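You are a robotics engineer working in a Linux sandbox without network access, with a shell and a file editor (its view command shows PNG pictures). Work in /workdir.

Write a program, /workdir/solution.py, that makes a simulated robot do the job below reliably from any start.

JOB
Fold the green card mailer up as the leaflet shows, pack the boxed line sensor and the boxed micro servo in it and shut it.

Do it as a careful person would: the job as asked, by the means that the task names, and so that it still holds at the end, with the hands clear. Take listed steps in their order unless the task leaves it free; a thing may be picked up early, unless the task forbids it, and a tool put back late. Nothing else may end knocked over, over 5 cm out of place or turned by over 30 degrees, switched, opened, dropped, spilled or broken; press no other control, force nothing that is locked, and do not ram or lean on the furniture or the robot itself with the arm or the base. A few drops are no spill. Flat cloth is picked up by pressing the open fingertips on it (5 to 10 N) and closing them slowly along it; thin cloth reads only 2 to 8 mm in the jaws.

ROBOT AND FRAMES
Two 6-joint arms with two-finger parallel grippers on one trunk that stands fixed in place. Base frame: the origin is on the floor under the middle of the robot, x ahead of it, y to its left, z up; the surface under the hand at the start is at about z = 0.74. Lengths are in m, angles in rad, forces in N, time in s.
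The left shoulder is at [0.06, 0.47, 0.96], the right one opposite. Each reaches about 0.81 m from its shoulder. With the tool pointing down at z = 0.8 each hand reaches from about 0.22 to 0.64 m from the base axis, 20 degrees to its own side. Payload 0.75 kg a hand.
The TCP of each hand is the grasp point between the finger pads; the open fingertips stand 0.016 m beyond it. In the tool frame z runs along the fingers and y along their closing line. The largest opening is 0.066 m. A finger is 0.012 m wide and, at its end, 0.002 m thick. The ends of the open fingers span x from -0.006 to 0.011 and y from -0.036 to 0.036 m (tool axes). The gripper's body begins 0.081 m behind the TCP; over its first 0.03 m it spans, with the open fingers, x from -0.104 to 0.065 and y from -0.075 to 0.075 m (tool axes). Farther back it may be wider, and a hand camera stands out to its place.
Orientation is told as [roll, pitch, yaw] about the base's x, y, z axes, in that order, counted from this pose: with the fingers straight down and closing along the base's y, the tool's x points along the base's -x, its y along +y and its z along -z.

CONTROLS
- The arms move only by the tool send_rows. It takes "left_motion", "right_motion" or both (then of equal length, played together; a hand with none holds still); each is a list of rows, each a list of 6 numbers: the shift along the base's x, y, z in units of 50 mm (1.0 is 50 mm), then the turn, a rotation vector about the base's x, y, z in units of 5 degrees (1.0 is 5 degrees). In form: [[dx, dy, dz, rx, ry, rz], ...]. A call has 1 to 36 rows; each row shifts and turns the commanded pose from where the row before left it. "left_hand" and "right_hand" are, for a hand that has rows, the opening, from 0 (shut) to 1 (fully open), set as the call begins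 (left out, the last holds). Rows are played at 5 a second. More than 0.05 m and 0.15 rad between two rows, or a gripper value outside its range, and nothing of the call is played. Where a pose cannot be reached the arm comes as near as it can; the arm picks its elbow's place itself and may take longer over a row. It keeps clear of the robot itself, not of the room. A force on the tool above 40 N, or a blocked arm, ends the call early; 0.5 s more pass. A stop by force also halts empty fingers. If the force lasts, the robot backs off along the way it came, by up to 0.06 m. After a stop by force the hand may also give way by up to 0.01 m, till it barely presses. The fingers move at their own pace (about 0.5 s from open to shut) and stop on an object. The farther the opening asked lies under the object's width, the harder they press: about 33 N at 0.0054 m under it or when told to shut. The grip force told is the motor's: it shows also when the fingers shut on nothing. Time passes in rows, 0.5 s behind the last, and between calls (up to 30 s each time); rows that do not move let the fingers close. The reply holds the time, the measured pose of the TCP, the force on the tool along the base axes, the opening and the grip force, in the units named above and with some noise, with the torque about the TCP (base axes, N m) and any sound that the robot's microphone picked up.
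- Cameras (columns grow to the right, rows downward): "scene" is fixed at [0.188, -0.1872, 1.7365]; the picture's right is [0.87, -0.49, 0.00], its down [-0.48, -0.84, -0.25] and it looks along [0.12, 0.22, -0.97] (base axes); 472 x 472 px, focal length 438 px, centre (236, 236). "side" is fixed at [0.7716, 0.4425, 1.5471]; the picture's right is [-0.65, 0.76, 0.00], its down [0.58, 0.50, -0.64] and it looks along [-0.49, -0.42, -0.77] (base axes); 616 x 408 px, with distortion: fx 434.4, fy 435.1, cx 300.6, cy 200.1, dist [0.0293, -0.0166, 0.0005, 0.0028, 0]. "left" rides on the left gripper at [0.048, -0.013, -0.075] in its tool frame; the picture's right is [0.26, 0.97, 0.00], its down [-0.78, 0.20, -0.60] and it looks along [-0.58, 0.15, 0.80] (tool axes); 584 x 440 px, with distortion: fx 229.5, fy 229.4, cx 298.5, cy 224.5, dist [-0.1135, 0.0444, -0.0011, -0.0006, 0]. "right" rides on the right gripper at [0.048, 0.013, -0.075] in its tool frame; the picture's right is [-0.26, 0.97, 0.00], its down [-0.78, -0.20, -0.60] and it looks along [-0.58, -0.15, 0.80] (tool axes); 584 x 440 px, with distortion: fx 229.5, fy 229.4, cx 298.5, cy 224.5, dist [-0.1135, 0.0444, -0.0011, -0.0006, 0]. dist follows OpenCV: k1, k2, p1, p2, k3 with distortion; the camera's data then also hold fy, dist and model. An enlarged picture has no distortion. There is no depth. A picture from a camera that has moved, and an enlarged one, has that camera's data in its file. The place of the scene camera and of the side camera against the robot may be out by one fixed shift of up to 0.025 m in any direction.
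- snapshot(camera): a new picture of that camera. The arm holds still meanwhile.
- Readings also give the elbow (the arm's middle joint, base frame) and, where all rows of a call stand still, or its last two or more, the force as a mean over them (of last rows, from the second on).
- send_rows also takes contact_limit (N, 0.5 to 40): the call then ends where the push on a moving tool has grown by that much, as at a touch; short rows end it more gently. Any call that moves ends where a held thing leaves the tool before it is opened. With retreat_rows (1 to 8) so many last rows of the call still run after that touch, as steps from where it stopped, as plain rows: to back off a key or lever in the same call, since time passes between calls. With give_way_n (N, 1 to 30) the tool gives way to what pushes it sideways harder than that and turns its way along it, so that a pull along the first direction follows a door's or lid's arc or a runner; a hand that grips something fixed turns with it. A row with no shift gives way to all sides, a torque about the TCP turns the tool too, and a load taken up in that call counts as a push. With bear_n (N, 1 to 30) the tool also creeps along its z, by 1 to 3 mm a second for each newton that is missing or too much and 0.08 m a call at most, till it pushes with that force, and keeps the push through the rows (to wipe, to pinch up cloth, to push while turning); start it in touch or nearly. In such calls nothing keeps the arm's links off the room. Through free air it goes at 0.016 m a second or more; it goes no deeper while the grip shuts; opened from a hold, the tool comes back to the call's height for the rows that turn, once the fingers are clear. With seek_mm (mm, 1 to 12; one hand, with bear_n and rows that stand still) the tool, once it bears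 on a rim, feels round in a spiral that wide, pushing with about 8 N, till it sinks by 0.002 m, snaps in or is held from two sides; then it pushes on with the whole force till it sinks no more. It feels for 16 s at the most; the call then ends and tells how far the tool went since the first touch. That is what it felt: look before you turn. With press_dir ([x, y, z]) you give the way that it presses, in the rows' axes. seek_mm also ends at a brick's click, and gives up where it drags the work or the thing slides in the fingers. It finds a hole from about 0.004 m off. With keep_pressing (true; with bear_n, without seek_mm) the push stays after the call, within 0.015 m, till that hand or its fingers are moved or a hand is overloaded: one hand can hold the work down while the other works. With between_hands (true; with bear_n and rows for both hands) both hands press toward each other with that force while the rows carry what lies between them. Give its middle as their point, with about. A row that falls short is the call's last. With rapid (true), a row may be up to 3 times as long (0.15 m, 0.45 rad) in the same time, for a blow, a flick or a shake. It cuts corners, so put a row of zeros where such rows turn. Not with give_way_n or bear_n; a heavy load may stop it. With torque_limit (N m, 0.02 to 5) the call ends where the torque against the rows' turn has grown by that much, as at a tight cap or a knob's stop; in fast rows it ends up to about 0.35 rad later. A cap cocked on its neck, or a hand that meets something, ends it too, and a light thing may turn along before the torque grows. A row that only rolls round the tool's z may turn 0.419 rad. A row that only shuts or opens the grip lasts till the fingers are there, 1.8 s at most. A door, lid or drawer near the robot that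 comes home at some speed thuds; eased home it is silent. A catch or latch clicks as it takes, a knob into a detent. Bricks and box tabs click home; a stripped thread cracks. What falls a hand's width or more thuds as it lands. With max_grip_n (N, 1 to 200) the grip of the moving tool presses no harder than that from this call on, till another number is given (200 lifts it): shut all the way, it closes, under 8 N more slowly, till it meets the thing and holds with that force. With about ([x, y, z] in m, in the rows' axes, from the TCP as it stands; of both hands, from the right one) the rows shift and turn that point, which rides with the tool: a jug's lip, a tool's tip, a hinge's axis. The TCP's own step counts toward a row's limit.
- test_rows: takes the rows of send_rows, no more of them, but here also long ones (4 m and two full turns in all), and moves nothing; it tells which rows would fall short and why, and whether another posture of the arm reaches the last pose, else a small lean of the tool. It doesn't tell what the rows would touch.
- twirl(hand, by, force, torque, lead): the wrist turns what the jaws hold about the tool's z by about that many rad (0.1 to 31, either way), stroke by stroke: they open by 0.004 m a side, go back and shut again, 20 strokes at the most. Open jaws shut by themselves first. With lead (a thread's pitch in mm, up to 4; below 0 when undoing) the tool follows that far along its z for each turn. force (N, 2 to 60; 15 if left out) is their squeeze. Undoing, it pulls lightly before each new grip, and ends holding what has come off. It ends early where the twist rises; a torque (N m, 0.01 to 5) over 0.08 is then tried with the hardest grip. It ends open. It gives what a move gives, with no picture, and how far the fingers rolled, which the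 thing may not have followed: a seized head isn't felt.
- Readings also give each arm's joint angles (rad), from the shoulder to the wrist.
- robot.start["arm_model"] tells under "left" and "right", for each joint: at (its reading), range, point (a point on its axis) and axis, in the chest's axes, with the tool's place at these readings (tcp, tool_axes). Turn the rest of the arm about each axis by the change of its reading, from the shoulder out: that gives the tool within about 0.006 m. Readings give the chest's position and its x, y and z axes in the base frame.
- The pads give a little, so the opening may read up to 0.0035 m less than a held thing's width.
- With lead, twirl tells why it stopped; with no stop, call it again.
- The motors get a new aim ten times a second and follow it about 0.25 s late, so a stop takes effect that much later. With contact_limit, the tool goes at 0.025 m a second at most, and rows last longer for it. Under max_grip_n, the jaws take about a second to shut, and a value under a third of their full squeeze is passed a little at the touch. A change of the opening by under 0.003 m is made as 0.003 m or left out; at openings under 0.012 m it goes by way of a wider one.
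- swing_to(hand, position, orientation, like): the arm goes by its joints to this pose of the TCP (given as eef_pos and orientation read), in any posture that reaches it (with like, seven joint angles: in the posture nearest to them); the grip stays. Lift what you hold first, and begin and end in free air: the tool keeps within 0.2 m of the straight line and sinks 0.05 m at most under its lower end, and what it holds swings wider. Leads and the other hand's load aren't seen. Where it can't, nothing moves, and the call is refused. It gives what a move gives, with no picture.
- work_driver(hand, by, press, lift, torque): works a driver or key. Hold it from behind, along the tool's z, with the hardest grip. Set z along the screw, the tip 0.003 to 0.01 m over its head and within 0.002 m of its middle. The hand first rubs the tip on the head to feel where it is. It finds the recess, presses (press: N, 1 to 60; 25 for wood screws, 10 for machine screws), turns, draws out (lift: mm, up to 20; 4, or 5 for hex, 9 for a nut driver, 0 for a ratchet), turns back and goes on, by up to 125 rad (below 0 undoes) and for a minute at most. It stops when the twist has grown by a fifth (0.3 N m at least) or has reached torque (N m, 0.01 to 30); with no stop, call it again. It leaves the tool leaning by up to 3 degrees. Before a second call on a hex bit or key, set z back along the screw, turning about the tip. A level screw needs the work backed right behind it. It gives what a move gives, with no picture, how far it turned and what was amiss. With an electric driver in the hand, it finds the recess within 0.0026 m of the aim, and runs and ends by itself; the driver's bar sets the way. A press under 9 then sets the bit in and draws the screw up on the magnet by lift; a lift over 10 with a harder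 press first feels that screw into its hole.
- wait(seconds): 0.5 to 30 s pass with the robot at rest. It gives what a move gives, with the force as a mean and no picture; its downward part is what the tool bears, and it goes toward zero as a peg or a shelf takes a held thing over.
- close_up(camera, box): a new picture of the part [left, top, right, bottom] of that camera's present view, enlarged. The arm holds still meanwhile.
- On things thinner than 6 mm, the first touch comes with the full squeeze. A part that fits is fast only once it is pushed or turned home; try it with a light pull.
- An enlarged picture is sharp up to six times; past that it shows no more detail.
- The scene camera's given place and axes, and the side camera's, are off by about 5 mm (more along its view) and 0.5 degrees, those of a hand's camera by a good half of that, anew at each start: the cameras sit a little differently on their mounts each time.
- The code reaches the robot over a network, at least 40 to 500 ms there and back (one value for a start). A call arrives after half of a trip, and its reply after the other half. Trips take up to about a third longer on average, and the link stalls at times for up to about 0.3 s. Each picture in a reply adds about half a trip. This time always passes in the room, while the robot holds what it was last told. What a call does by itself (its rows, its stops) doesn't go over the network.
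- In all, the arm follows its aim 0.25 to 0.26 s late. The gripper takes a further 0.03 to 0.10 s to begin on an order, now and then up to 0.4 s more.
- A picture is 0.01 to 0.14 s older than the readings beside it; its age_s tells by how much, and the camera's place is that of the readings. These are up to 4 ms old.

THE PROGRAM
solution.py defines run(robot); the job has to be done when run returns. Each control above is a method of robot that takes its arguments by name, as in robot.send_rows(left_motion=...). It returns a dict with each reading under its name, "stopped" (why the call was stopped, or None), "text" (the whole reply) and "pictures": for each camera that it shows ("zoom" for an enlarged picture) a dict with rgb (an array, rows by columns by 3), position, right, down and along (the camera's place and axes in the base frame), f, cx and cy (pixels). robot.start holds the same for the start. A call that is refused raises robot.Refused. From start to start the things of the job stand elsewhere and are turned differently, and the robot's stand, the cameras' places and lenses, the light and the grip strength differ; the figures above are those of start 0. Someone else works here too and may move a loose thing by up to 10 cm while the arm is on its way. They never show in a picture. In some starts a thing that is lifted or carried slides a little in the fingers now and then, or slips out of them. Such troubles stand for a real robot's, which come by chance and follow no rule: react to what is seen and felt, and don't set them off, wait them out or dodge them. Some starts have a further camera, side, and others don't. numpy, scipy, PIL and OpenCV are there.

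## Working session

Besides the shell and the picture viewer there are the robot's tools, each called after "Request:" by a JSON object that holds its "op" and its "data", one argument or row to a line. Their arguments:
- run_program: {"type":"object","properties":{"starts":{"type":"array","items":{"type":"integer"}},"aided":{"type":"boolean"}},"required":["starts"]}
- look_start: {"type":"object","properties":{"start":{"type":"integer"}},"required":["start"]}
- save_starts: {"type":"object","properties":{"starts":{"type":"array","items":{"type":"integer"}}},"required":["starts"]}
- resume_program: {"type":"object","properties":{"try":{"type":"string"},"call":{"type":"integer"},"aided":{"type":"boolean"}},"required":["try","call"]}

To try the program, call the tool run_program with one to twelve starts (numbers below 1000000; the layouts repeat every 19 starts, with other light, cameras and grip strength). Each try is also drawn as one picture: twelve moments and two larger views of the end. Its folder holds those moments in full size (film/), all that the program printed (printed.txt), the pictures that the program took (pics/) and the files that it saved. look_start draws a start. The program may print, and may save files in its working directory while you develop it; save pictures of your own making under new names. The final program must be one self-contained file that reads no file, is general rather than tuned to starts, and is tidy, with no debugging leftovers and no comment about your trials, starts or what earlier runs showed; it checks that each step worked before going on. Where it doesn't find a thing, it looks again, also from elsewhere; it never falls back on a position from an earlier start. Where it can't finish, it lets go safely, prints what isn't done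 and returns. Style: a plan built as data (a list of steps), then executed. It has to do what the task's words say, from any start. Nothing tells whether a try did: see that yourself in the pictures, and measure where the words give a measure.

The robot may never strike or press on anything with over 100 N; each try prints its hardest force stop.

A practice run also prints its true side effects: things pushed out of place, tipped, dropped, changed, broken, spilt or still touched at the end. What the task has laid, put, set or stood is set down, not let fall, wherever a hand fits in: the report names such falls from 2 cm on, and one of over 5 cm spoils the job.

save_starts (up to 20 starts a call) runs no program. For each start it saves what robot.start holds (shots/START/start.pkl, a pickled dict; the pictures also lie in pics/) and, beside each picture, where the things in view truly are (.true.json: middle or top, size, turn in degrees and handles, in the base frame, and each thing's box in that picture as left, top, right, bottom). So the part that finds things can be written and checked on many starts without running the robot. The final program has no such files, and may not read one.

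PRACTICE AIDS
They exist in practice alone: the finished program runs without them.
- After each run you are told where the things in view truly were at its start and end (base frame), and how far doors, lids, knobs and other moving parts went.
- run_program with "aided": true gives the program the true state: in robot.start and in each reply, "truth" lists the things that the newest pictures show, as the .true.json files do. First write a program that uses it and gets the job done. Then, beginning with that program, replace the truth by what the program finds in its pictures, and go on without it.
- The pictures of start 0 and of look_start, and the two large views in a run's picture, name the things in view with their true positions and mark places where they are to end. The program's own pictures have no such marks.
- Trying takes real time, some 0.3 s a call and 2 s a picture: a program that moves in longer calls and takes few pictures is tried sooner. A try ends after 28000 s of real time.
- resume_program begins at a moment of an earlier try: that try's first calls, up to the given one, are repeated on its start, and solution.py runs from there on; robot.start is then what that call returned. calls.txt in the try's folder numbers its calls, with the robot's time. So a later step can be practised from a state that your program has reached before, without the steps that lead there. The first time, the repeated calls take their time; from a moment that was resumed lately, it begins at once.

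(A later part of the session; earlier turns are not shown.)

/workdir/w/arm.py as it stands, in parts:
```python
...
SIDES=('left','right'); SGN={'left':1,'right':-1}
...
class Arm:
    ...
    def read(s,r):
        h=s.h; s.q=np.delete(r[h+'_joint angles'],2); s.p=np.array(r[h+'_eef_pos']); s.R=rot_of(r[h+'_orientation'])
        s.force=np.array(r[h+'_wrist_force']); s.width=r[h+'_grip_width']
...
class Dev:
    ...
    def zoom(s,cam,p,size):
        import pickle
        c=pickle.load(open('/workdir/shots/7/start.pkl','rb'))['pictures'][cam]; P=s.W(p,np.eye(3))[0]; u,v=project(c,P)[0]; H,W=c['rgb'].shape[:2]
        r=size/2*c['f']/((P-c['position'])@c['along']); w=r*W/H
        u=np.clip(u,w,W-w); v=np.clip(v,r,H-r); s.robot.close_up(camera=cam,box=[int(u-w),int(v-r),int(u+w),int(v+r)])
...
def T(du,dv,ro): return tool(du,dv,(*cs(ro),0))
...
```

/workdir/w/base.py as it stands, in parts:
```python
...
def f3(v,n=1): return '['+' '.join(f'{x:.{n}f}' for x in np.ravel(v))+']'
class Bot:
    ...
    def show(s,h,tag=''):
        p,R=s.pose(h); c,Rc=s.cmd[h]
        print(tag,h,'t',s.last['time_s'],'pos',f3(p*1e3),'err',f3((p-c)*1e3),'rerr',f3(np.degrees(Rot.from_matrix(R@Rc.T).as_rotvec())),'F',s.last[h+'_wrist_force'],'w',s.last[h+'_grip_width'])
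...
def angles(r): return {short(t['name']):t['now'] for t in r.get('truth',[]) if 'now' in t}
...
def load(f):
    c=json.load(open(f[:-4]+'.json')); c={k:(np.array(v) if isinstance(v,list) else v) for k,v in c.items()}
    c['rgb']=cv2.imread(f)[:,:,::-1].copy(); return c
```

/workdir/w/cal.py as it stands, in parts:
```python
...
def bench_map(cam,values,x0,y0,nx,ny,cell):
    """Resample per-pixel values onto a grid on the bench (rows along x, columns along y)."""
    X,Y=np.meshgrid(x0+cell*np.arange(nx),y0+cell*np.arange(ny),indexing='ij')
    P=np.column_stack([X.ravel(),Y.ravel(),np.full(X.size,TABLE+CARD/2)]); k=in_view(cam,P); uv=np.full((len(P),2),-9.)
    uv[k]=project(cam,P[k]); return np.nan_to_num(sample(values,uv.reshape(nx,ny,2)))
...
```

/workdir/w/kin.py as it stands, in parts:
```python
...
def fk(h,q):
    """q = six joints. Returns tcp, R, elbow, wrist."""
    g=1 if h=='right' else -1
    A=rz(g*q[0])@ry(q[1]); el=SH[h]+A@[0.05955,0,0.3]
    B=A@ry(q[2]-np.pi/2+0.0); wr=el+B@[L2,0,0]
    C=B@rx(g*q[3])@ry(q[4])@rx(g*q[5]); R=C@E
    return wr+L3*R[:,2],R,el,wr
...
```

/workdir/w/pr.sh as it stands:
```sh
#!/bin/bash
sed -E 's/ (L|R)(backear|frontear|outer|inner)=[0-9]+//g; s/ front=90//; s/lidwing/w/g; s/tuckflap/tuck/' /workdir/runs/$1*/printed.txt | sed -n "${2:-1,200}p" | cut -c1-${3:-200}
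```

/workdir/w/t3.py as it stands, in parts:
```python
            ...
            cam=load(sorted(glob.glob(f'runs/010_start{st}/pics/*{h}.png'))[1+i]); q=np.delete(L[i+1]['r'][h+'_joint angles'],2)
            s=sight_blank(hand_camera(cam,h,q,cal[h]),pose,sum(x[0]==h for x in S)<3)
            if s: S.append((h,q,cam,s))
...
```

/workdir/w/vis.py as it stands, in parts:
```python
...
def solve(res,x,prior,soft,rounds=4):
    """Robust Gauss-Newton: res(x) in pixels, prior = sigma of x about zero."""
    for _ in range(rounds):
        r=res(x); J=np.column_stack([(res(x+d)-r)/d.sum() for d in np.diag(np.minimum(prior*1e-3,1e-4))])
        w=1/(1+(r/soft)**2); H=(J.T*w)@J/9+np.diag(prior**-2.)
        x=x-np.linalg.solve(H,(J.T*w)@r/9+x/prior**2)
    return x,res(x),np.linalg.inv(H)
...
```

```bash
cd /workdir; cat > /tmp/a.py <<'E'
for f in('base','kin','arm','model','vis','cal'): exec(open(f'w/{f}.py').read())
import pickle,glob
for s in range(19):
    st=pickle.load(open(f'shots/{s}/start.pkl','rb')); T={t['name']:t for t in json.load(open(glob.glob(f'shots/{s}/pics/*scene.true.json')[0]))['things']}
    e=[np.linalg.norm(fk(h,np.delete(st[h+'_joint angles'],2))[0]-st[h+'_eef_pos'])*1e3 for h in SIDES]
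    c=st['pictures']['scene']; img=cv2.GaussianBlur(c['rgb'].astype(np.float32),(0,0),1)
    b=bench_map(c,((img[...,0]>1.1*img[...,1])&(img[...,0]>110)).astype(np.float32),0.0,-0.35,160,140,0.005).mean(1)
    x=np.argmax(b>0.3)*5
    m=T['green card mailer']; a=T.get('boxed line sensor',{}); v=T.get('boxed micro servo',{})
    print(s,f3(e),'edge',x,'M',m['centre'][:2],m['yaw']+90,'sens',a.get('centre'),a.get('yaw'),'servo',v.get('centre'),v.get('yaw'),'cam',f3(c['position'],2),round(c['f']),c['rgb'].shape[:2],'dist' in c, st['pictures']['left']['rgb'].shape[:2],round(st['pictures']['left']['f']))
E
python3 /tmp/a.py
```

```text
0 [0.4 0.5] edge 185 M [0.332, -0.052] 0.0 sens [0.369, -0.335, 0.748] -106.0 servo [0.408, 0.312, 0.748] -118.0 cam [0.19 -0.19 1.74] 438 (472, 472) False (440, 584) 230
1 [0.6 0.3] edge 200 M [0.312, -0.067] 31.0 sens [0.358, -0.329, 0.748] -87.0 servo [0.404, 0.285, 0.748] -67.0 cam [-0.05 -0.23 2.01] 648 (472, 472) False (440, 584) 230
2 [0.6 0.8] edge 180 M [0.302, 0.018] -31.0 sens [0.352, -0.291, 0.748] -59.0 servo [0.338, 0.313, 0.748] -102.0 cam [0.08 0.12 1.70] 415 (472, 472) False (440, 584) 230
3 [0.6 0.3] edge 190 M [0.367, 0.047] -19.0 sens [0.418, -0.215, 0.748] -63.0 servo [0.398, 0.407, 0.748] -97.0 cam [0.16 -0.16 2.06] 620 (472, 472) False (440, 584) 230
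4 [0.6 0.5] edge 190 M [0.306, 0.0] -18.0 sens [0.343, -0.345, 0.748] -80.0 servo [0.392, 0.308, 0.748] -100.0 cam [0.05 -0.15 1.71] 439 (472, 472) False (440, 584) 230
5 [0.6 0.3] edge 210 M [0.344, 0.042] -29.0 sens [0.4, -0.221, 0.748] -89.0 servo [0.437, 0.369, 0.748] -115.0 cam [0.11 0.15 1.67] 450 (472, 472) False (440, 584) 230
6 [0.5 0.6] edge 175 M [0.309, 0.076] 15.0 sens [0.372, -0.299, 0.748] -118.0 servo [0.341, 0.377, 0.748] -56.0 cam [0.22 -0.05 1.75] 359 (472, 472) False (440, 584) 230
7 [0.8 0.2] edge 210 M [0.355, 0.01] 0.0 sens [0.456, -0.285, 0.748] -122.0 servo [0.414, 0.328, 0.748] -103.0 cam [0.51 0.01 1.76] 462 (472, 472) False (440, 584) 230
8 [0.5 0.8] edge 180 M [0.338, 0.054] 25.0 sens [0.378, -0.289, 0.748] -98.0 servo [0.392, 0.313, 0.748] -119.0 cam [0.07 -0.10 1.67] 408 (472, 472) False (440, 584) 230
9 [0.6 0.5] edge 0 M [0.362, -0.004] 7.0 sens [0.401, -0.296, 0.748] -80.0 servo [0.393, 0.356, 0.748] -55.0 cam [0.26 -0.14 1.74] 372 (472, 472) False (440, 584) 230
10 [0.8 0.4] edge 200 M [0.299, -0.09] -8.0 sens [0.391, -0.301, 0.748] -78.0 servo [0.411, 0.331, 0.748] -109.0 cam [0.00 0.09 2.04] 577 (472, 472) False (440, 584) 230
11 [1.0 0.6] edge 280 M [0.372, -0.067] 11.0 sens [0.516, -0.342, 0.748] -113.0 servo [0.484, 0.325, 0.748] -67.0 cam [0.17 0.04 2.07] 598 (472, 472) False (440, 584) 230
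12 [0.7 0.3] edge 165 M [0.307, 0.132] 32.0 sens [0.408, -0.254, 0.748] -80.0 servo [0.392, 0.397, 0.748] -97.0 cam [0.23 0.01 1.73] 407 (472, 472) False (440, 584) 230
13 [0.7 0.2] edge 170 M [0.298, -0.06] 4.0 sens [0.387, -0.323, 0.748] -68.0 servo [0.341, 0.273, 0.748] -60.0 cam [0.14 -0.12 1.70] 415 (472, 472) False (440, 584) 230
14 [0.6 0.4] edge 175 M [0.285, 0.021] -1.0 sens [0.362, -0.32, 0.748] -74.0 servo [0.339, 0.281, 0.748] -103.0 cam [0.17 0.06 1.77] 426 (472, 472) False (440, 584) 230
15 [0.7 0.4] edge 215 M [0.357, -0.054] -30.0 sens [0.397, -0.279, 0.748] -62.0 servo [0.465, 0.324, 0.748] -69.0 cam [0.23 -0.10 1.71] 404 (472, 472) False (440, 584) 230
16 [0.7 0.5] edge 200 M [0.327, 0.015] -13.0 sens [0.391, -0.329, 0.748] -123.0 servo [0.396, 0.341, 0.748] -74.0 cam [0.11 -0.16 1.73] 419 (472, 472) False (440, 584) 230
17 [0.3 0.5] edge 205 M [0.357, 0.042] -29.0 sens [0.459, -0.289, 0.748] -67.0 servo [0.404, 0.387, 0.748] -97.0 cam [0.11 0.06 1.76] 382 (472, 472) False (440, 584) 230
18 [0.4 0.4] edge 200 M [0.335, -0.023] -19.0 sens [0.439, -0.288, 0.748] -99.0 servo [0.456, 0.344, 0.748] -112.0 cam [0.28 0.22 1.72] 484 (472, 472) False (440, 584) 230
```

```bash
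mkdir -p /workdir/f; cd /workdir/f; cat > a_base.py <<'E'
"""Fold the card mailer, pack the two boxed parts in it and shut it.

PLAN, at the end of this file, lists the steps. Before each step the cameras measure where the mailer lies and how
far each of its creases is bent; the first step whose result is not there yet is then carried out.

Lengths are in mm, forces in N, joint angles in rad and all other angles in degrees. The work frame is the robot's
base frame with z counted from the bench top. The mailer's frame has its origin under the middle of the base panel,
u pointing from the front wall to the lid and v to the left.
"""
import re
from collections import Counter, namedtuple
from functools import partial

import cv2
import numpy as np
from scipy.spatial.transform import Rotation

BENCH = np.array([0, 0, 740.0])
U, V, Z = np.eye(3)
HANDS = ('left', 'right')
SIGN = {'left': 1, 'right': -1}
OTHER = {'left': 'right', 'right': 'left'}


class Setback(Exception):
    """A step did not go as planned; the hands withdraw and the mailer is looked at again."""


class GiveUp(Exception):
    """The job cannot be finished."""


# ---------------------------------------------------------------------------------------------------- geometry

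def rot(vector):
    return cv2.Rodrigues(np.asarray(vector, float))[0]


def rotvec(matrix):
    return Rotation.from_matrix(matrix).as_rotvec()


def turn(axis, degrees):
    return rot(axis * np.radians(degrees))


def cos_sin(degrees):
    return np.cos(np.radians(degrees)), np.sin(np.radians(degrees))


def unit(vector):
    return np.asarray(vector, float) / np.linalg.norm(vector)


def frame(z, y):
    """The tool's axes with the fingers along z, closing as nearly as possible along y."""
    z = unit(z)
    y = unit(y - z * np.dot(y, z))
    return np.column_stack([np.cross(y, z), y, z])


def least_squares(residuals, spread, soft, rounds=3):
    """Robust Gauss-Newton fit of unknowns that lie about zero with the given spread."""
    x = np.zeros(len(spread))
    for _ in range(rounds):
        r = residuals(x)
        slope = np.column_stack([(residuals(x + step) - r) / step.sum() for step in np.diag(spread * 1e-3)])
        weighted = slope.T / (1 + (r / soft) ** 2)
        information = weighted @ slope + np.diag(spread ** -2.0)
        x = x - np.linalg.solve(information, weighted @ r + x / spread ** 2)
    return x, np.linalg.inv(information)


def climb(score, x, steps, halvings):
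    """Pattern search for the highest score."""
    x, steps, best = np.array(x, float), np.array(steps, float), score(x)
    for _ in range(halvings + 1):
        for _ in range(12):
            before = best
            for step in np.vstack([np.diag(steps), -np.diag(steps)]):
                value = score(x + step)
                if value > best:
                    x, best = x + step, value
            if best == before:
                break
        steps /= 2
    return x


# ---------------------------------------------------------------------------------------------------- the arms

SHOULDER = {hand: np.array([60, 470 * SIGN[hand], 220.0]) for hand in HANDS}
UPPER_ARM, FOREARM, WRIST_TO_TCP = np.array([59.55, 0, 300]), 300.0, 199.7
TOOL_ON_WRIST = np.array([[0, 0, 1.0], [0, 1, 0], [-1, 0, 0]])
TCP_TO_TIP = np.array([3.6, 0, 15.6])
FULL_GAP = 66.6
JOINT_LOW = np.array([-3.0, -1.8, 0.05, -3.05, 0.1, -3.05])
JOINT_HIGH = np.array([3.0, 1.22, 3.1, 3.05, 2.2, 3.05])


def linkage(hand, q):
    """The point between the fingertips, the tool's axes, the elbow and the wrist at these joint angles."""
    mirror = -SIGN[hand]
    upper = rot(Z * mirror * q[0]) @ rot(V * q[1])
    fore = upper @ rot(V * (q[2] - np.pi / 2))
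    axes = fore @ rot(U * mirror * q[3]) @ rot(V * q[4]) @ rot(U * mirror * q[5]) @ TOOL_ON_WRIST
    elbow = SHOULDER[hand] + upper @ UPPER_ARM
    wrist = elbow + FOREARM * fore[:, 0]
    return wrist + axes @ (WRIST_TO_TCP * Z + TCP_TO_TIP), axes, elbow, wrist


def tip_pose(hand, q):
    return linkage(hand, q)[:2]


def joints_for(hand, tip, axes):
    """The joint angles that put the fingertips there, elbow up; None if that is out of reach."""
    wrist = tip - axes @ (WRIST_TO_TCP * Z + TCP_TO_TIP) - SHOULDER[hand]
    upper, span, out = np.linalg.norm(UPPER_ARM), np.linalg.norm(wrist), np.hypot(*wrist[:2])
    if span > upper + FOREARM:
        return None
    heading = np.arctan2(wrist[1], wrist[0])
    rise = np.arctan2(wrist[2], out) + np.arccos((upper ** 2 + span ** 2 - FOREARM ** 2) / (2 * upper * span))
    dip = np.arctan2(upper * np.sin(rise) - wrist[2], out - upper * np.cos(rise))
    shoulder = np.pi / 2 - rise - np.arctan2(UPPER_ARM[0], UPPER_ARM[2])
    m = (rot(Z * heading) @ rot(V * dip)).T @ axes @ TOOL_ON_WRIST.T
    mirror = -SIGN[hand]
    return np.array([mirror * heading, shoulder, dip - shoulder + np.pi / 2, mirror * np.arctan2(m[1, 0], -m[2, 0]),
                     np.arccos(np.clip(m[0, 0], -1, 1)), mirror * np.arctan2(m[0, 1], m[0, 2])])


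def tip_slopes(hand, q):
    """How far the fingertips move per rad of each joint."""
    tip = tip_pose(hand, q)[0]
    return np.column_stack([(tip_pose(hand, q + step)[0] - tip) / 1e-5 for step in np.eye(6) * 1e-5])


E
cat > b_model.py <<'E'
# ---------------------------------------------------------------------------------------------------- the mailer

HALF_CARD = 1.5
Panel = namedtuple('Panel', 'parent hinge axis outline')


def blank():
    """The panels of the flat blank, each after the panel it hangs on."""
    def whole(half):
        return half + [(u, -v) for u, v in reversed(half)]

    notch = [(-113.4 + 11 * c, 11.2 * s) for c, s in map(cos_sin, (15, 45, 70, 90))]
    ear = [(57.6, 89.9), (57.6, 135.8), (61.8, 140.3), (95.5, 140.2), (109.8, 115), (111.2, 89.9)]
    wing = [(116.5, 81.85), (117.7, 90.7), (121.6, 99.2), (128, 107.6), (137, 116.3), (149, 125.1), (160.8, 132.3),
            (193.5, 132.3), (212.2, 81.85)]
    tuck = [(217.4, 77.7), (249, 77.7), (257.2, 76), (264.8, 70.9), (269.2, 64.1), (270.9, 55.8)]
    panels = {'base': (None, 0 * U, U, whole([(-54, 93.3), (54.1, 93.3)])),
              'front': ('base', -54 * U, V, whole(notch + [(-113.4, 91.2), (-54, 91.2)])),
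              'back': ('base', 54.1 * U, -V, whole([(54.1, 91.2), (114.3, 91.2)])),
              'lid': ('back', 113 * U, -V, whole([(113, 83.3), (218.8, 83.3)])),
              'tuck': ('lid', 217.4 * U, -V, whole(tuck))}
    for side, sign in SIGN.items():
        for name, parent, hinge, outline in (
                ('outer', 'base', 93.3, [(-55.6, 93.3), (-55.6, 153.8), (55.6, 153.8), (55.6, 93.3)]),
                ('top', f'{side} outer', 152.3, [(-51.5, 152.3), (-51.5, 159.2), (51.5, 159.2), (51.5, 152.3)]),
                ('inner', f'{side} top', 159.15, [(-51.4, 159.2), (-48.4, 216.9), (48.4, 216.9), (51.4, 159.2)]),
                ('front ear', 'front', 89.9, [(-u, v) for u, v in ear]),
                ('back ear', 'back', 89.9, ear),
                ('wing', 'lid', 81.85, wing)):
            panels[f'{side} {name}'] = (parent, sign * hinge * V, sign * U, [(u, sign * v) for u, v in outline])
    return {name: Panel(parent, hinge, axis, np.array([(u, v, 0.0) for u, v in outline]))
            for name, (parent, hinge, axis, outline) in panels.items()}


PANELS = blank()
NAMES = list(PANELS)
CREASES = NAMES[1:]
CORNERS = np.vstack([panel.outline for panel in PANELS.values()])
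CORNER_OWNER = np.repeat(np.arange(len(NAMES)), [len(panel.outline) for panel in PANELS.values()])
CORNER_SPLITS = np.flatnonzero(np.diff(CORNER_OWNER)) + 1
CHART_ORIGIN, CHART_SCALE = np.array([-130, -230]), 2


def chart():
    """A raster of the flat blank that tells which panel lies where (-1: none)."""
    owner = np.full((920, 840), -1, np.int16)
    for index, panel in enumerate(PANELS.values()):
        cv2.fillPoly(owner, [np.int32(np.round((panel.outline[:, :2] - CHART_ORIGIN) * CHART_SCALE))], index)
    return owner


CHART = chart()


def panel_at(points):
    cell = np.round((points[..., :2] - CHART_ORIGIN) * CHART_SCALE).clip(0, np.array(CHART.shape[::-1]) - 1).astype(int)
    return CHART[cell[..., 1], cell[..., 0]]


def rim(pitch=4.0):
    """Points along the panels' outlines: owner, place, direction, outward normal, and whether it is a cut edge."""
    rows = []
    for index, panel in enumerate(PANELS.values()):
        for a, b in zip(panel.outline, np.roll(panel.outline, -1, 0)):
            along = unit(b - a)
            out = np.cross(along, Z) * np.sign(cv2.contourArea(np.float32(panel.outline[:, :2]), True))
            count = max(1, int((np.linalg.norm(b - a) - 2) / pitch))
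            for point in a + np.outer((np.arange(count) + 0.5) / count, b - a):
                at_tab = abs(point[1]) > 216 and 15 < abs(point[0]) < 41
                if not at_tab:
                    rows.append((index, point, along, out, panel_at(point + out) < 0))
    return namedtuple('Rim', 'owner point along out cut')(*map(np.array, zip(*rows)))


RIM = rim()


def hanging_on(name):
    """The indices of a panel and of all that move with it."""
    family = [name]
    for other, panel in PANELS.items():
        if panel.parent in family:
            family.append(other)
    return [NAMES.index(member) for member in family]


def fold_up(fold):
    """Rotation and shift of every panel in the mailer's frame, for the given crease angles."""
    placed = {'base': (np.eye(3), HALF_CARD * Z)}
    for name in CREASES:
        parent, hinge, axis, _ = PANELS[name]
        (axes, shift), bend = placed[parent], turn(axis, fold.get(name, 0))
        placed[name] = (axes @ bend, shift + axes @ (hinge - bend @ hinge))
    return tuple(map(np.array, zip(*placed.values())))


def carried(placed, owner, points):
    """Where points of the flat blank get to with their panels."""
    return np.einsum('nij,nj->ni', placed[0][owner], points) + placed[1][owner]


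def on_panel(name, fold, point, axes=np.eye(3)):
    turned, shift = (part[NAMES.index(name)] for part in fold_up(fold))
    return turned @ point + shift, turned @ axes


def card_on_rays(placed, eye, points):
    """For each panel and each ray from the eye through a point: how far before the point it is hit (nan: missed)."""
    axes, shift = placed
    start = np.einsum('kij,ki->kj', axes, eye - shift)[:, None]
    ray = (points - eye) @ axes
    share = -start[..., 2] / np.where(np.abs(ray[..., 2]) < 1e-6, 1e-6, ray[..., 2])
    hit = (share > 0) & (panel_at(start + share[..., None] * ray) == np.arange(len(NAMES))[:, None])
    return np.where(hit, (1 - share) * np.linalg.norm(points - eye, axis=1), np.nan)


E
cat > c_vision.py <<'E'
# ---------------------------------------------------------------------------------------------------- seeing

class Camera(namedtuple('Camera', 'eye axes f centre')):
    """A pinhole camera; the columns of axes are the picture's right, its down and the line of sight."""

    @classmethod
    def of(cls, picture):
        return cls(np.array(picture['position']) * 1000 - BENCH,
                   np.column_stack([picture['right'], picture['down'], picture['along']]),
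                   picture['f'], np.array([picture['cx'], picture['cy']]))

    def depth(self, points):
        return (points - self.eye) @ self.axes[:, 2]

    def project(self, points):
        seen = (points - self.eye) @ self.axes
        return self.centre + self.f * seen[..., :2] / np.maximum(seen[..., 2:], 10)

    def from_mailer(self, pose):
        """The same camera in the frame of a mailer at (x, y, yaw)."""
        back = turn(Z, -pose[2])
        return self._replace(eye=back @ (self.eye - (*pose[:2], 0)), axes=back @ self.axes)

    def nudged(self, change, pivot):
        """The camera turned by change[3:] (rad) about a pivot and shifted by change[:3]."""
        turned = rot(change[3:])
        return self._replace(eye=pivot + turned @ (self.eye - pivot) + change[:3], axes=turned @ self.axes)


class View:
    """A picture sorted into green card, things that are surely not the card, and the rest."""
    SHRINK = 3

    def __init__(self, camera, rgb):
        self.camera = camera
        self.rgb = cv2.GaussianBlur(rgb.astype(np.float32), (0, 0), 0.8)
        red, green, blue = cv2.split(self.rgb)
        card = (green > 1.1 * red + 4) & (green > 1.1 * blue + 3)
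        clear = (red > 95) & (red > 0.97 * green)
        vote = card.astype(np.float32) - clear
        self.layers = cv2.merge([(red - green) / (red + green + 30), vote])
        self.votes = cv2.resize(vote, None, fx=1 / self.SHRINK, fy=1 / self.SHRINK, interpolation=cv2.INTER_AREA)

    def cover(self, camera, polygons):
        """A mask, in the size of votes, of what these polygons hide."""
        mask = np.zeros(self.votes.shape, np.uint8)
        for polygon in polygons:
            pixels = (camera.project(polygon) / self.SHRINK - 0.5).clip(-2000, 2000)
            cv2.fillPoly(mask, [np.int32(pixels * 16)], 1, shift=4)
        return mask

    def overlap(self, pose, polygons):
        """The area (mm2) of card less that of other things within the mailer's silhouette."""
        camera = self.camera.from_mailer(pose)
        cell = self.SHRINK * np.linalg.norm(camera.eye) / camera.f
        return float(np.vdot(self.votes, self.cover(camera, polygons))) * cell ** 2

    def edges(self, camera, placed, reach, panels=None):
        """Look for the rim of the panels within reach (mm) of where it should show."""
        chosen = np.isin(RIM.owner, panels) if panels is not None else slice(None)
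        owner, local, along, out, cut = (column[chosen] for column in RIM)
        place = carried(placed, owner, local)
        along, out = (np.einsum('nij,nj->ni', placed[0][owner], way) for way in (along, out))
        face, sight = placed[0][owner][:, :, 2], camera.eye - place
        across = np.cross(along, sight)
        across *= (np.sign((across * out).sum(1)) / np.linalg.norm(across, axis=1))[:, None]
        layer = HALF_CARD * np.sign(np.where(cut, (face * sight).sum(1), (face * across).sum(1)))
        place, local = place + layer[:, None] * face, local + np.outer(layer, Z)
        before = card_on_rays(placed, camera.eye, place)
        before[owner, np.arange(len(owner))] = np.nan
        backed = np.isfinite(card_on_rays(placed, camera.eye, place + 2 * across)).any(0)
        shows_cut = cut & ((out * sight).sum(1) > 0.35 * np.linalg.norm(sight, axis=1))
        shows_cut &= panel_at(local + 5 * RIM.out[chosen]) < 0
        pixel, scale = camera.project(place), camera.f / np.maximum(camera.depth(place), 10)
        usable = ~(before > 3).any(0) & (shows_cut | ~backed) & (camera.depth(place) > 30)
        usable &= ((pixel > 3) & (pixel < np.array(self.rgb.shape[1::-1]) - 3)).all(1)
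        if not usable.any():
            return Edges(owner[:0], local[:0], pixel[:0], scale[:0], owner[:0])
        owner, local, place, along, across, pixel, scale = (
            column[usable] for column in (owner, local, place, along, across, pixel, scale))
        normal = (camera.project(place + 0.1 * along) - pixel)[:, ::-1] * (1, -1)
        normal *= (np.sign((normal * (camera.project(place + across) - pixel)).sum(1))
                   / (np.linalg.norm(normal, axis=1) + 1e-9))[:, None]
        shift, verdict = self.steps(pixel, normal, reach * scale + 0.5)
        return Edges(owner, local, normal / scale[:, None], ((pixel * normal).sum(1) + shift) / scale, verdict)

    def steps(self, pixel, normal, reach):
        """Along each normal, the step from green to another colour: its offset, and 1, -1 (none) or 0 (can't tell)."""
        half = int(min(reach.max(), 40)) + 4
        offsets = np.arange(-half, half + 1)
        line = np.float32(pixel[:, None] + offsets[:, None] * normal[:, None] - 0.5)
        warmth, vote = cv2.split(cv2.remap(self.layers, line, None, cv2.INTER_LINEAR, borderMode=cv2.BORDER_REPLICATE))
        rise = warmth[:, 2:] - warmth[:, :-2]
        distance = np.abs(offsets[3:-3]) / reach[:, None]
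        peak = (rise[:, 2:-2] >= rise[:, 1:-3]) & (rise[:, 2:-2] >= rise[:, 3:-1]) & (rise[:, 2:-2] > 0.045)
        merit = np.where(peak & (vote[:, :-6] > 0.5) & (distance <= 1), rise[:, 2:-2] * (1 - distance / 2), 0)
        rows, best = np.arange(len(pixel)), merit.argmax(1) + 2
        a, b, c = (rise[rows, best + k] for k in (-1, 0, 1))
        shift = offsets[best + 1] + (0.5 * (a - c) / np.minimum(a - 2 * b + c, -1e-4)).clip(-1, 1)
        plain = np.abs(vote[:, half - 3:half + 4]).mean(1) > 0.7
        return shift, np.where(merit.max(1) > 0, 1, -plain.astype(int))


class Edges(namedtuple('Edges', 'owner local normal found verdict')):
    """Rim points with the picture lines on which they were found."""

    def misfit(self, camera, placed):
        """How far (mm) the points that were found lie from their lines."""
        off = (camera.project(carried(placed, self.owner, self.local)) * self.normal).sum(1) - self.found
        return off[self.verdict > 0]


def outlines(fold):
    return np.split(carried(fold_up(fold), CORNER_OWNER, CORNERS), CORNER_SPLITS)


class Tracker:
    """Fits the hinged model of the mailer to a set of views."""
    RANGES = {'front': (-4, 110), 'back': (-4, 110), 'lid': (-12, 100), 'tuck': (-8, 125), 'outer': (-4, 100),
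              'top': (-4, 100), 'inner': (-4, 112), 'ear': (-48, 112), 'wing': (-16, 112)}
    EDGE_WORTH = 20

    def __init__(self, views, pose, fold):
        self.views, self.pose, self.fold = views, np.array(pose, float), dict(fold)

    def overlap(self, pose, polygons):
        return sum(view.overlap(pose, polygons) for view in self.views)

    def edges(self, fold, reach, panels=None):
        placed = fold_up(fold)
        return [view.edges(view.camera.from_mailer(self.pose), placed, reach, panels) for view in self.views]

    def search(self):
        """Try the whole reach of the arms."""
        grid = [(x, y, yaw) for x in range(250, 520, 30) for y in range(-210, 240, 30) for yaw in range(-48, 49, 16)]
        self.pose = max(grid, key=partial(self.overlap, polygons=outlines(self.fold)))
        self.slide(16)

    def slide(self, step=6):
        self.pose = climb(partial(self.overlap, polygons=outlines(self.fold)), self.pose, (step, step, step / 2), 2)

    def scan(self, crease, by_edges):
        """Try one crease through its whole range."""
        family = hanging_on(crease)

        def score(angle):
            fold = {**self.fold, crease: angle}
            value = self.overlap(self.pose, outlines(fold)) - 0.6 * abs(angle - self.fold[crease])
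            if by_edges:
                value += self.EDGE_WORTH * sum(edges.verdict.sum() for edges in self.edges(fold, 1.8, family))
            return value

        self.fold[crease] = max([self.fold[crease], *range(*self.RANGES[crease.split()[-1]], 4)], key=score)

    def refine(self, reaches, creases=CREASES):
        spread = np.array([10, 10, 4] + [1.5 if name.endswith('top') else 6 for name in creases])
        for reach in reaches:
            found = self.edges(self.fold, reach)

            def moved(x):
                return self.pose + x[:3], {**self.fold, **{name: self.fold[name] + d for name, d in zip(creases, x[3:])}}

            def misfit(x):
                pose, fold = moved(x)
                placed = fold_up(fold)
                return np.concatenate([edges.misfit(view.camera.from_mailer(pose), placed)
                                       for view, edges in zip(self.views, found)]) / 1.5

            self.pose, self.fold = moved(least_squares(misfit, spread, reach / 5, 2)[0])

    def tally(self):
        """For each panel, at how many rim points an edge shows, and at how many it plainly does not."""
        found = self.edges(self.fold, 1.8)
        owner, verdict = (np.concatenate([getattr(edges, part) for edges in found]) for part in ('owner', 'verdict'))
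        return (np.bincount(owner[verdict == sign], minlength=len(NAMES)) for sign in (1, -1))

    def quality(self):
        hits, misses = self.tally()
        return hits.sum() / (hits.sum() + misses.sum() + 10)

    def fit(self, changed=()):
        """Fit pose and creases; those named may have changed by any amount. Returns the share of the rim that fits."""
        self.slide()
        for _ in range(2):
            for crease in changed:
                self.scan(crease, by_edges=False)
            self.slide(3)
        self.refine((8, 5, 3))
        for again in range(2):
            hits, misses = self.tally()
            doubtful = [name for name, hit, miss in zip(CREASES, hits[1:], misses[1:])
                        if miss > 0.5 * hit + 2 or (name in changed and not again)]
            for crease in doubtful:
                self.scan(crease, by_edges=True)
            self.refine((4, 2.5) if doubtful else (2.5,))
            if not doubtful:
                break
        return self.quality()


def sight_blank(view, pose, spread):
    """Measure a camera's place against the flat blank: the camera in its frame, a pivot, and the covariance."""
    camera = view.camera.from_mailer(pose)
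    pivot = camera.eye - camera.axes[:, 2] * camera.eye[2] / min(camera.axes[2, 2], -0.7)
    placed, change = fold_up({}), np.zeros(6)
    for reach in (14, 9, 6, 4, 2.5, 1.5):
        edges = view.edges(camera.nudged(change, pivot), placed, reach)
        if (edges.verdict > 0).sum() < 40:
            return None
        change, covariance = least_squares(lambda x: edges.misfit(camera.nudged(x, pivot), placed) / 0.5, spread, reach / 2, 4)
    if (edges.verdict < 0).sum() > 0.3 * (edges.verdict > 0).sum():
        return None
    return camera.nudged(change, pivot), pivot, covariance


E
cat > /workdir/f/t_look.py <<'E'
"""offline tracker test on the old look pkls"""
import pickle,glob,sys,time,os
for f in('a_base','b_model','c_vision'): exec(open(f'/workdir/f/{f}.py').read())
OLD={}
for f in('base','kin','arm','model','vis','cal'): exec(open(f'/workdir/w/{f}.py').read(),OLD)
def pin(c):
    if 'dist' not in c: return c['rgb']
    K=np.array([[c['f'],0,c['cx']-.5],[0,c['fy'],c['cy']-.5],[0,0,1]]); K2=K.copy(); K2[1,1]=c['f']
    return cv2.undistort(c['rgb'],K,np.array(c['dist']),None,K2)
MAP={'front':'front','back':'back','lid':'lid','tuckflap':'tuck'}
for s,S in(('L','left'),('R','right')):
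    for a,b in(('outer','outer'),('top','top'),('inner','inner'),('frontear','front ear'),('backear','back ear'),('lidwing','wing')): MAP[s+a]=f'{S} {b}'
def overlay(v,pose,fold):
    im=np.uint8(v.rgb.clip(0,255))[:,:,::-1].copy(); c=v.camera.from_mailer(pose); pl=fold_up(fold); e=v.edges(c,pl,1.8)
    for p,k in zip(c.project(carried(pl,e.owner,e.local)),e.verdict): cv2.circle(im,tuple(np.int32(p)),1,{1:(255,255,0),0:(0,255,255),-1:(0,0,255)}[k],-1)
    return im
if __name__=='__main__':
    pose0,cal=pickle.load(open('/workdir/w/cal7.pkl','rb')); pose0=np.array([pose0[0]*1e3,pose0[1]*1e3,np.degrees(pose0[2])])
    st=pickle.load(open('/workdir/shots/7/start.pkl','rb'))['pictures']['scene']; v=View(Camera.of(st),st['rgb']); FLAT={n:0 for n in CREASES}
    t=time.time(); T=Tracker([v],(0,0,0),FLAT); T.search(); print(T.pose,time.time()-t)
    c,piv,C=sight_blank(v,T.pose,np.array([25,25,25,.01,.01,.02])); Q=turn(Z,pose0[2]); scene=c._replace(eye=Q@c.eye+[*pose0[:2],0],axes=Q@c.axes); print(scene.eye-v.camera.eye,np.sqrt(np.diag(C)))
    rng=np.random.default_rng(0); ims=[]
    for f in sorted(glob.glob('/workdir/runs/0[34][7893]_start7/look_*scene.pkl')):
        if len(sys.argv)>1 and not any(k in f for k in sys.argv[1:]): continue
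        views=[]
        for cam in('left','right','scene'):
            d=pickle.load(open(f.replace('scene',cam),'rb')); p=d['r']['pictures'][cam]; p={k:(np.array(x) if isinstance(x,list) else x) for k,x in p.items()}
            if cam=='scene': views.append(View(scene,p['rgb']))
            else: views.append(View(Camera.of(OLD['hand_camera'](p,cam,np.delete(d['last'][cam+'_joint angles'],2),cal[cam])),pin(p)))
        ang={**d['ang'],**OLD['angles'](d['r'])}; true={n:0 for n in CREASES}; true.update({MAP[k]:x for k,x in ang.items()}); tp=np.array([d['M'][0]*1e3,d['M'][1]*1e3,np.degrees(d['yaw'])])
        t=time.time(); T=Tracker(views,tp+rng.normal(0,1,3)*[6,6,3],{k:x+rng.normal(0,4) for k,x in true.items()}); q=T.fit()
        print(f[14:17],f[30:-10],f'{time.time()-t:.1f}s q={q:.2f}',np.round(T.pose-tp,1),{k:(round(true[k]),round(T.fold[k])) for k in true if abs(T.fold[k]-true[k])>6})
        ims.append(np.hstack([cv2.resize(overlay(v,T.pose,T.fold),(int(v.rgb.shape[1]*440/v.rgb.shape[0]),440)) for v in views]))
    cv2.imwrite('/tmp/m.png',np.vstack(ims[:3]))
E
cd /workdir; python3 f/t_look.py
```

```text
[352.  22.   0.] 0.23757505416870117
[27.2428222  -8.03327855  1.07520525] [0.07408701 0.11401086 0.30469649 0.0035743  0.00297616 0.00059252]
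037 0002.3_wing 0.2s q=0.96 [-0.1 -0.5 -0. ] {'left front ear': (0, 7), 'right back ear': (0, -11)}
037 0024.2_pinch 0.5s q=0.89 [-0.3 -0.  -0. ] {}
037 0044.5_crank 3.4s q=0.21 [13.6 31.4 -8.3] {'front': (25, 36), 'tuck': (0, 41), 'left outer': (2, 51), 'left top': (0, 6), 'left inner': (0, 8), 'left front ear': (0, 92), 'left back ear': (0, 86), 'left wing': (31, 56), 'right outer': (1, 31), 'right front ear': (1, 25), 'right back ear': (0, 16)}
037 0067.4_back 0.2s q=0.85 [0.8 0.8 0.4] {}
037 0105.5_drag 2.2s q=0.70 [-0.3 -0.2 -0.3] {'back': (158, 101), 'lid': (0, -8), 'right inner': (0, 13), 'right wing': (0, -6)}
037 0116.3_front 1.5s q=0.70 [-0.3  9.6 -0.5] {'back': (92, 86), 'left front ear': (0, -29), 'left back ear': (-33, 2), 'right inner': (0, -14)}
037 0147.0_ears 1.4s q=0.73 [ 1.3 -0.2 -0.3] {'lid': (0, 17), 'tuck': (0, -7), 'left front ear': (-20, -13), 'right front ear': (-20, -50), 'right back ear': (-34, -41), 'right wing': (0, -6)}
037 0201.4_ears 1.0s q=0.75 [ 0.9 -0.6  0.1] {'right wing': (0, 26)}
038 0147.3_ears 1.4s q=0.77 [ 1.3 -0.2 -0.3] {'lid': (0, 8), 'tuck': (0, -23), 'right front ear': (-20, -39), 'right back ear': (-34, -41)}
038 0200.4_ears 0.7s q=0.85 [ 0.8 -0.4  0.2] {'left front ear': (92, 108), 'right wing': (0, 10)}
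038 0266.4_side 0.3s q=0.88 [-0.6  1.6  0. ] {'tuck': (0, -6), 'left wing': (4, -3)}
038 0292.4_roll 1.9s q=0.48 [ -8.7 -46.1   0.5] {'front': (90, 102), 'tuck': (0, 13), 'left outer': (0, -8), 'left inner': (0, 22), 'left front ear': (91, 101), 'left back ear': (90, 16), 'left wing': (4, -4), 'right outer': (90, 70), 'right top': (20, 91), 'right inner': (3, 80), 'right back ear': (90, 111), 'right wing': (0, 63)}
038 0312.6_shut 1.0s q=0.76 [1.2 1.  0.5] {'lid': (0, -6), 'left top': (0, -6), 'left inner': (0, 9), 'left wing': (4, 100), 'right front ear': (89, 19), 'right wing': (0, -12)}
038 0320.2_side 2.5s q=0.30 [-36.7  62.1  19.9] {'back': (87, 71), 'left outer': (1, 32), 'left inner': (1, 13), 'left front ear': (91, 76), 'left back ear': (98, 28), 'left wing': (4, -4), 'right outer': (89, 80), 'right back ear': (89, -47), 'right wing': (0, -21)}
039 0308.6_shut 1.6s q=0.60 [2.3 0.2 0.4] {'lid': (0, 11), 'tuck': (0, 56), 'left wing': (4, 101), 'right inner': (109, 13), 'right front ear': (90, 80), 'right back ear': (90, 96), 'right wing': (0, 9)}
039 0316.2_side 0.8s q=0.79 [ 0.2 -0.5 -0.6] {'tuck': (0, -9), 'right front ear': (90, 81), 'right back ear': (90, 81), 'right wing': (0, 98)}
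039 0341.8_roll 1.8s q=0.46 [-7.6 -1.  -0.2] {'front': (90, 102), 'left outer': (90, 36), 'left inner': (1, 17), 'left front ear': (91, 99), 'left back ear': (90, 81), 'right inner': (101, 87), 'right back ear': (90, 83), 'right wing': (0, -13)}
039 0358.4_shut 1.5s q=0.74 [ 0.8  1.2 -0.5] {'tuck': (0, -11), 'left top': (72, 62), 'left inner': (108, 123), 'left front ear': (90, 76), 'left back ear': (90, 78), 'left wing': (4, -3), 'right wing': (0, 80)}
039 0366.1_end 1.5s q=0.66 [ 0.1  1.8 -0.2] {'tuck': (0, -7), 'left outer': (90, 97), 'left top': (77, 56), 'left inner': (102, 117), 'left front ear': (90, 78), 'left back ear': (90, 79), 'right inner': (100, 109), 'right back ear': (90, 79)}
043 0389.1_item 1.1s q=0.76 [ 1.2 -0.9  0.1] {'left front ear': (90, 75), 'left back ear': (89, 75), 'left wing': (4, 79), 'right back ear': (89, 82), 'right wing': (0, 91)}
043 0402.0_carry 1.3s q=0.79 [0.9 3.2 0.4] {'lid': (0, 7), 'tuck': (0, -16), 'left back ear': (89, 82), 'right front ear': (90, 81), 'right back ear': (89, 78), 'right wing': (0, 84)}
043 0412.4_item 1.6s q=0.55 [11.6 -0.4 -0.2] {'front': (90, 83), 'left front ear': (90, 77), 'left back ear': (89, 77), 'left wing': (4, 12), 'right top': (84, 71), 'right front ear': (90, 81), 'right wing': (0, 80)}
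043 0426.8_carry 1.5s q=0.68 [-0.7  0.2 -0.4] {'tuck': (0, -7), 'left top': (84, 78), 'left front ear': (90, 76), 'left back ear': (89, 77), 'right back ear': (89, 80), 'right wing': (0, -17)}
043 0440.0_wing 1.2s q=0.75 [-0.1 -0.5 -0.8] {'tuck': (0, -7), 'left front ear': (90, 76), 'left back ear': (89, 72), 'right inner': (95, 79), 'right back ear': (89, 81)}
043 0453.4_wing150 1.9s q=0.64 [-12.2  -0.9  -3.8] {'front': (90, 102), 'back': (84, 76), 'lid': (-1, 7), 'tuck': (0, -7), 'left top': (84, 70), 'left inner': (95, 110), 'left front ear': (90, 74), 'left back ear': (90, 76), 'right outer': (90, 97), 'right top': (84, 71), 'right front ear': (90, 104), 'right back ear': (90, 83), 'right wing': (0, 85)}
043 0477.0_wing 1.4s q=0.70 [-0.2  0.3  0.2] {'tuck': (0, 20), 'left inner': (95, 83), 'left front ear': (90, 77), 'left back ear': (89, 78), 'right front ear': (90, 79), 'right back ear': (89, 79)}
043 0490.5_wing150 1.1s q=0.81 [-6.1 -5.8  0.7] {'front': (90, 99), 'back': (90, 81), 'lid': (-4, 6), 'left top': (84, 77), 'left front ear': (90, 72), 'left wing': (89, 80)}
043 0514.3_ledge 0.9s q=0.74 [ 0.3  0.6 -1.3] {'left top': (84, 72), 'left inner': (95, 126), 'left back ear': (89, 53), 'left wing': (89, 79), 'right back ear': (90, 83)}
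043 0536.2_corner 1.6s q=0.64 [-4.5  2.1  2.8] {'front': (90, 99), 'tuck': (40, 33), 'left top': (84, 75), 'left inner': (95, 118), 'left front ear': (90, 77), 'left back ear': (89, 80), 'left wing': (89, 36), 'right wing': (90, 50)}
043 0583.6_end 1.3s q=0.85 [-1.2  3.2  0.4] {'left top': (84, 77), 'left inner': (95, 80), 'left front ear': (90, 80), 'left back ear': (90, 101), 'left wing': (89, 70), 'right inner': (87, 95), 'right front ear': (90, 83), 'right back ear': (90, 83)}
```

```bash
cd /workdir; python3 f/t_look.py 0147.0 0389.1 0366.1 >/dev/null
```

```text
(no output)
```

View /tmp/m.png

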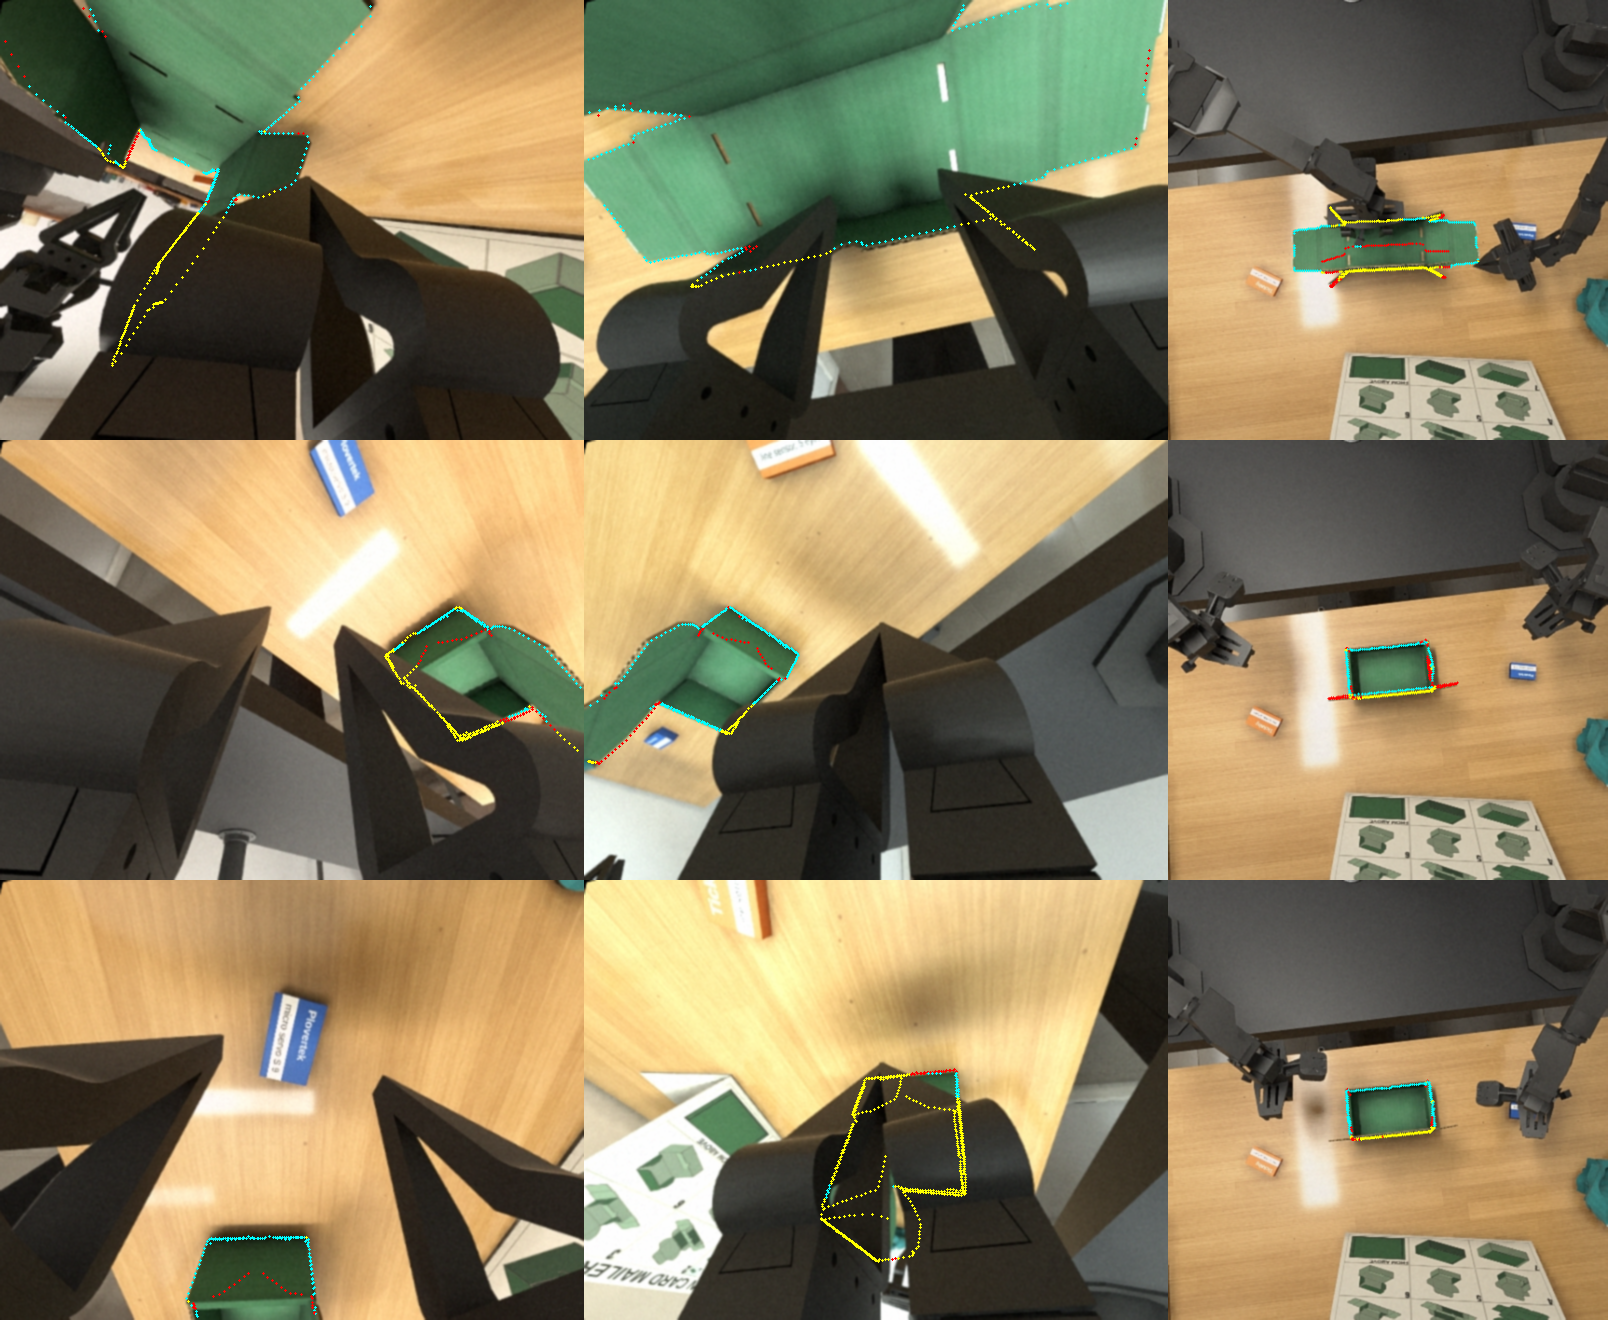

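```bash
cd /workdir
cat > /tmp/a.py <<'E'
import pickle,glob,json
for f in('a_base','b_model','c_vision'): exec(open(f'/workdir/f/{f}.py').read())
rows=[[],[]]
for s in range(19):
    st=pickle.load(open(f'shots/{s}/start.pkl','rb')); p=st['pictures']['scene']; c=Camera.of(p)
    for k,sg in enumerate((-1,1)):
        X,Y=np.meshgrid(np.arange(230,620,2.),sg*np.arange(180,520,2.),indexing='ij'); uv=np.float32(c.project(np.dstack([X,Y,0*X+8]))-.5)
        im=cv2.remap(p['rgb'],uv,None,cv2.INTER_CUBIC)[:,:,::-1].copy(); cv2.rectangle(im,(78,55),(117,120),(0,0,255),1); cv2.putText(im,str(s),(2,12),0,.5,(0,0,255)); rows[k].append(im)
for r in rows: r.append(r[0]*0)
cv2.imwrite('/tmp/m.png',np.vstack([np.hstack(r[i:i+10]) for r in rows for i in(0,10)]))
E
python3 /tmp/a.py
```

```text
(no output)
```

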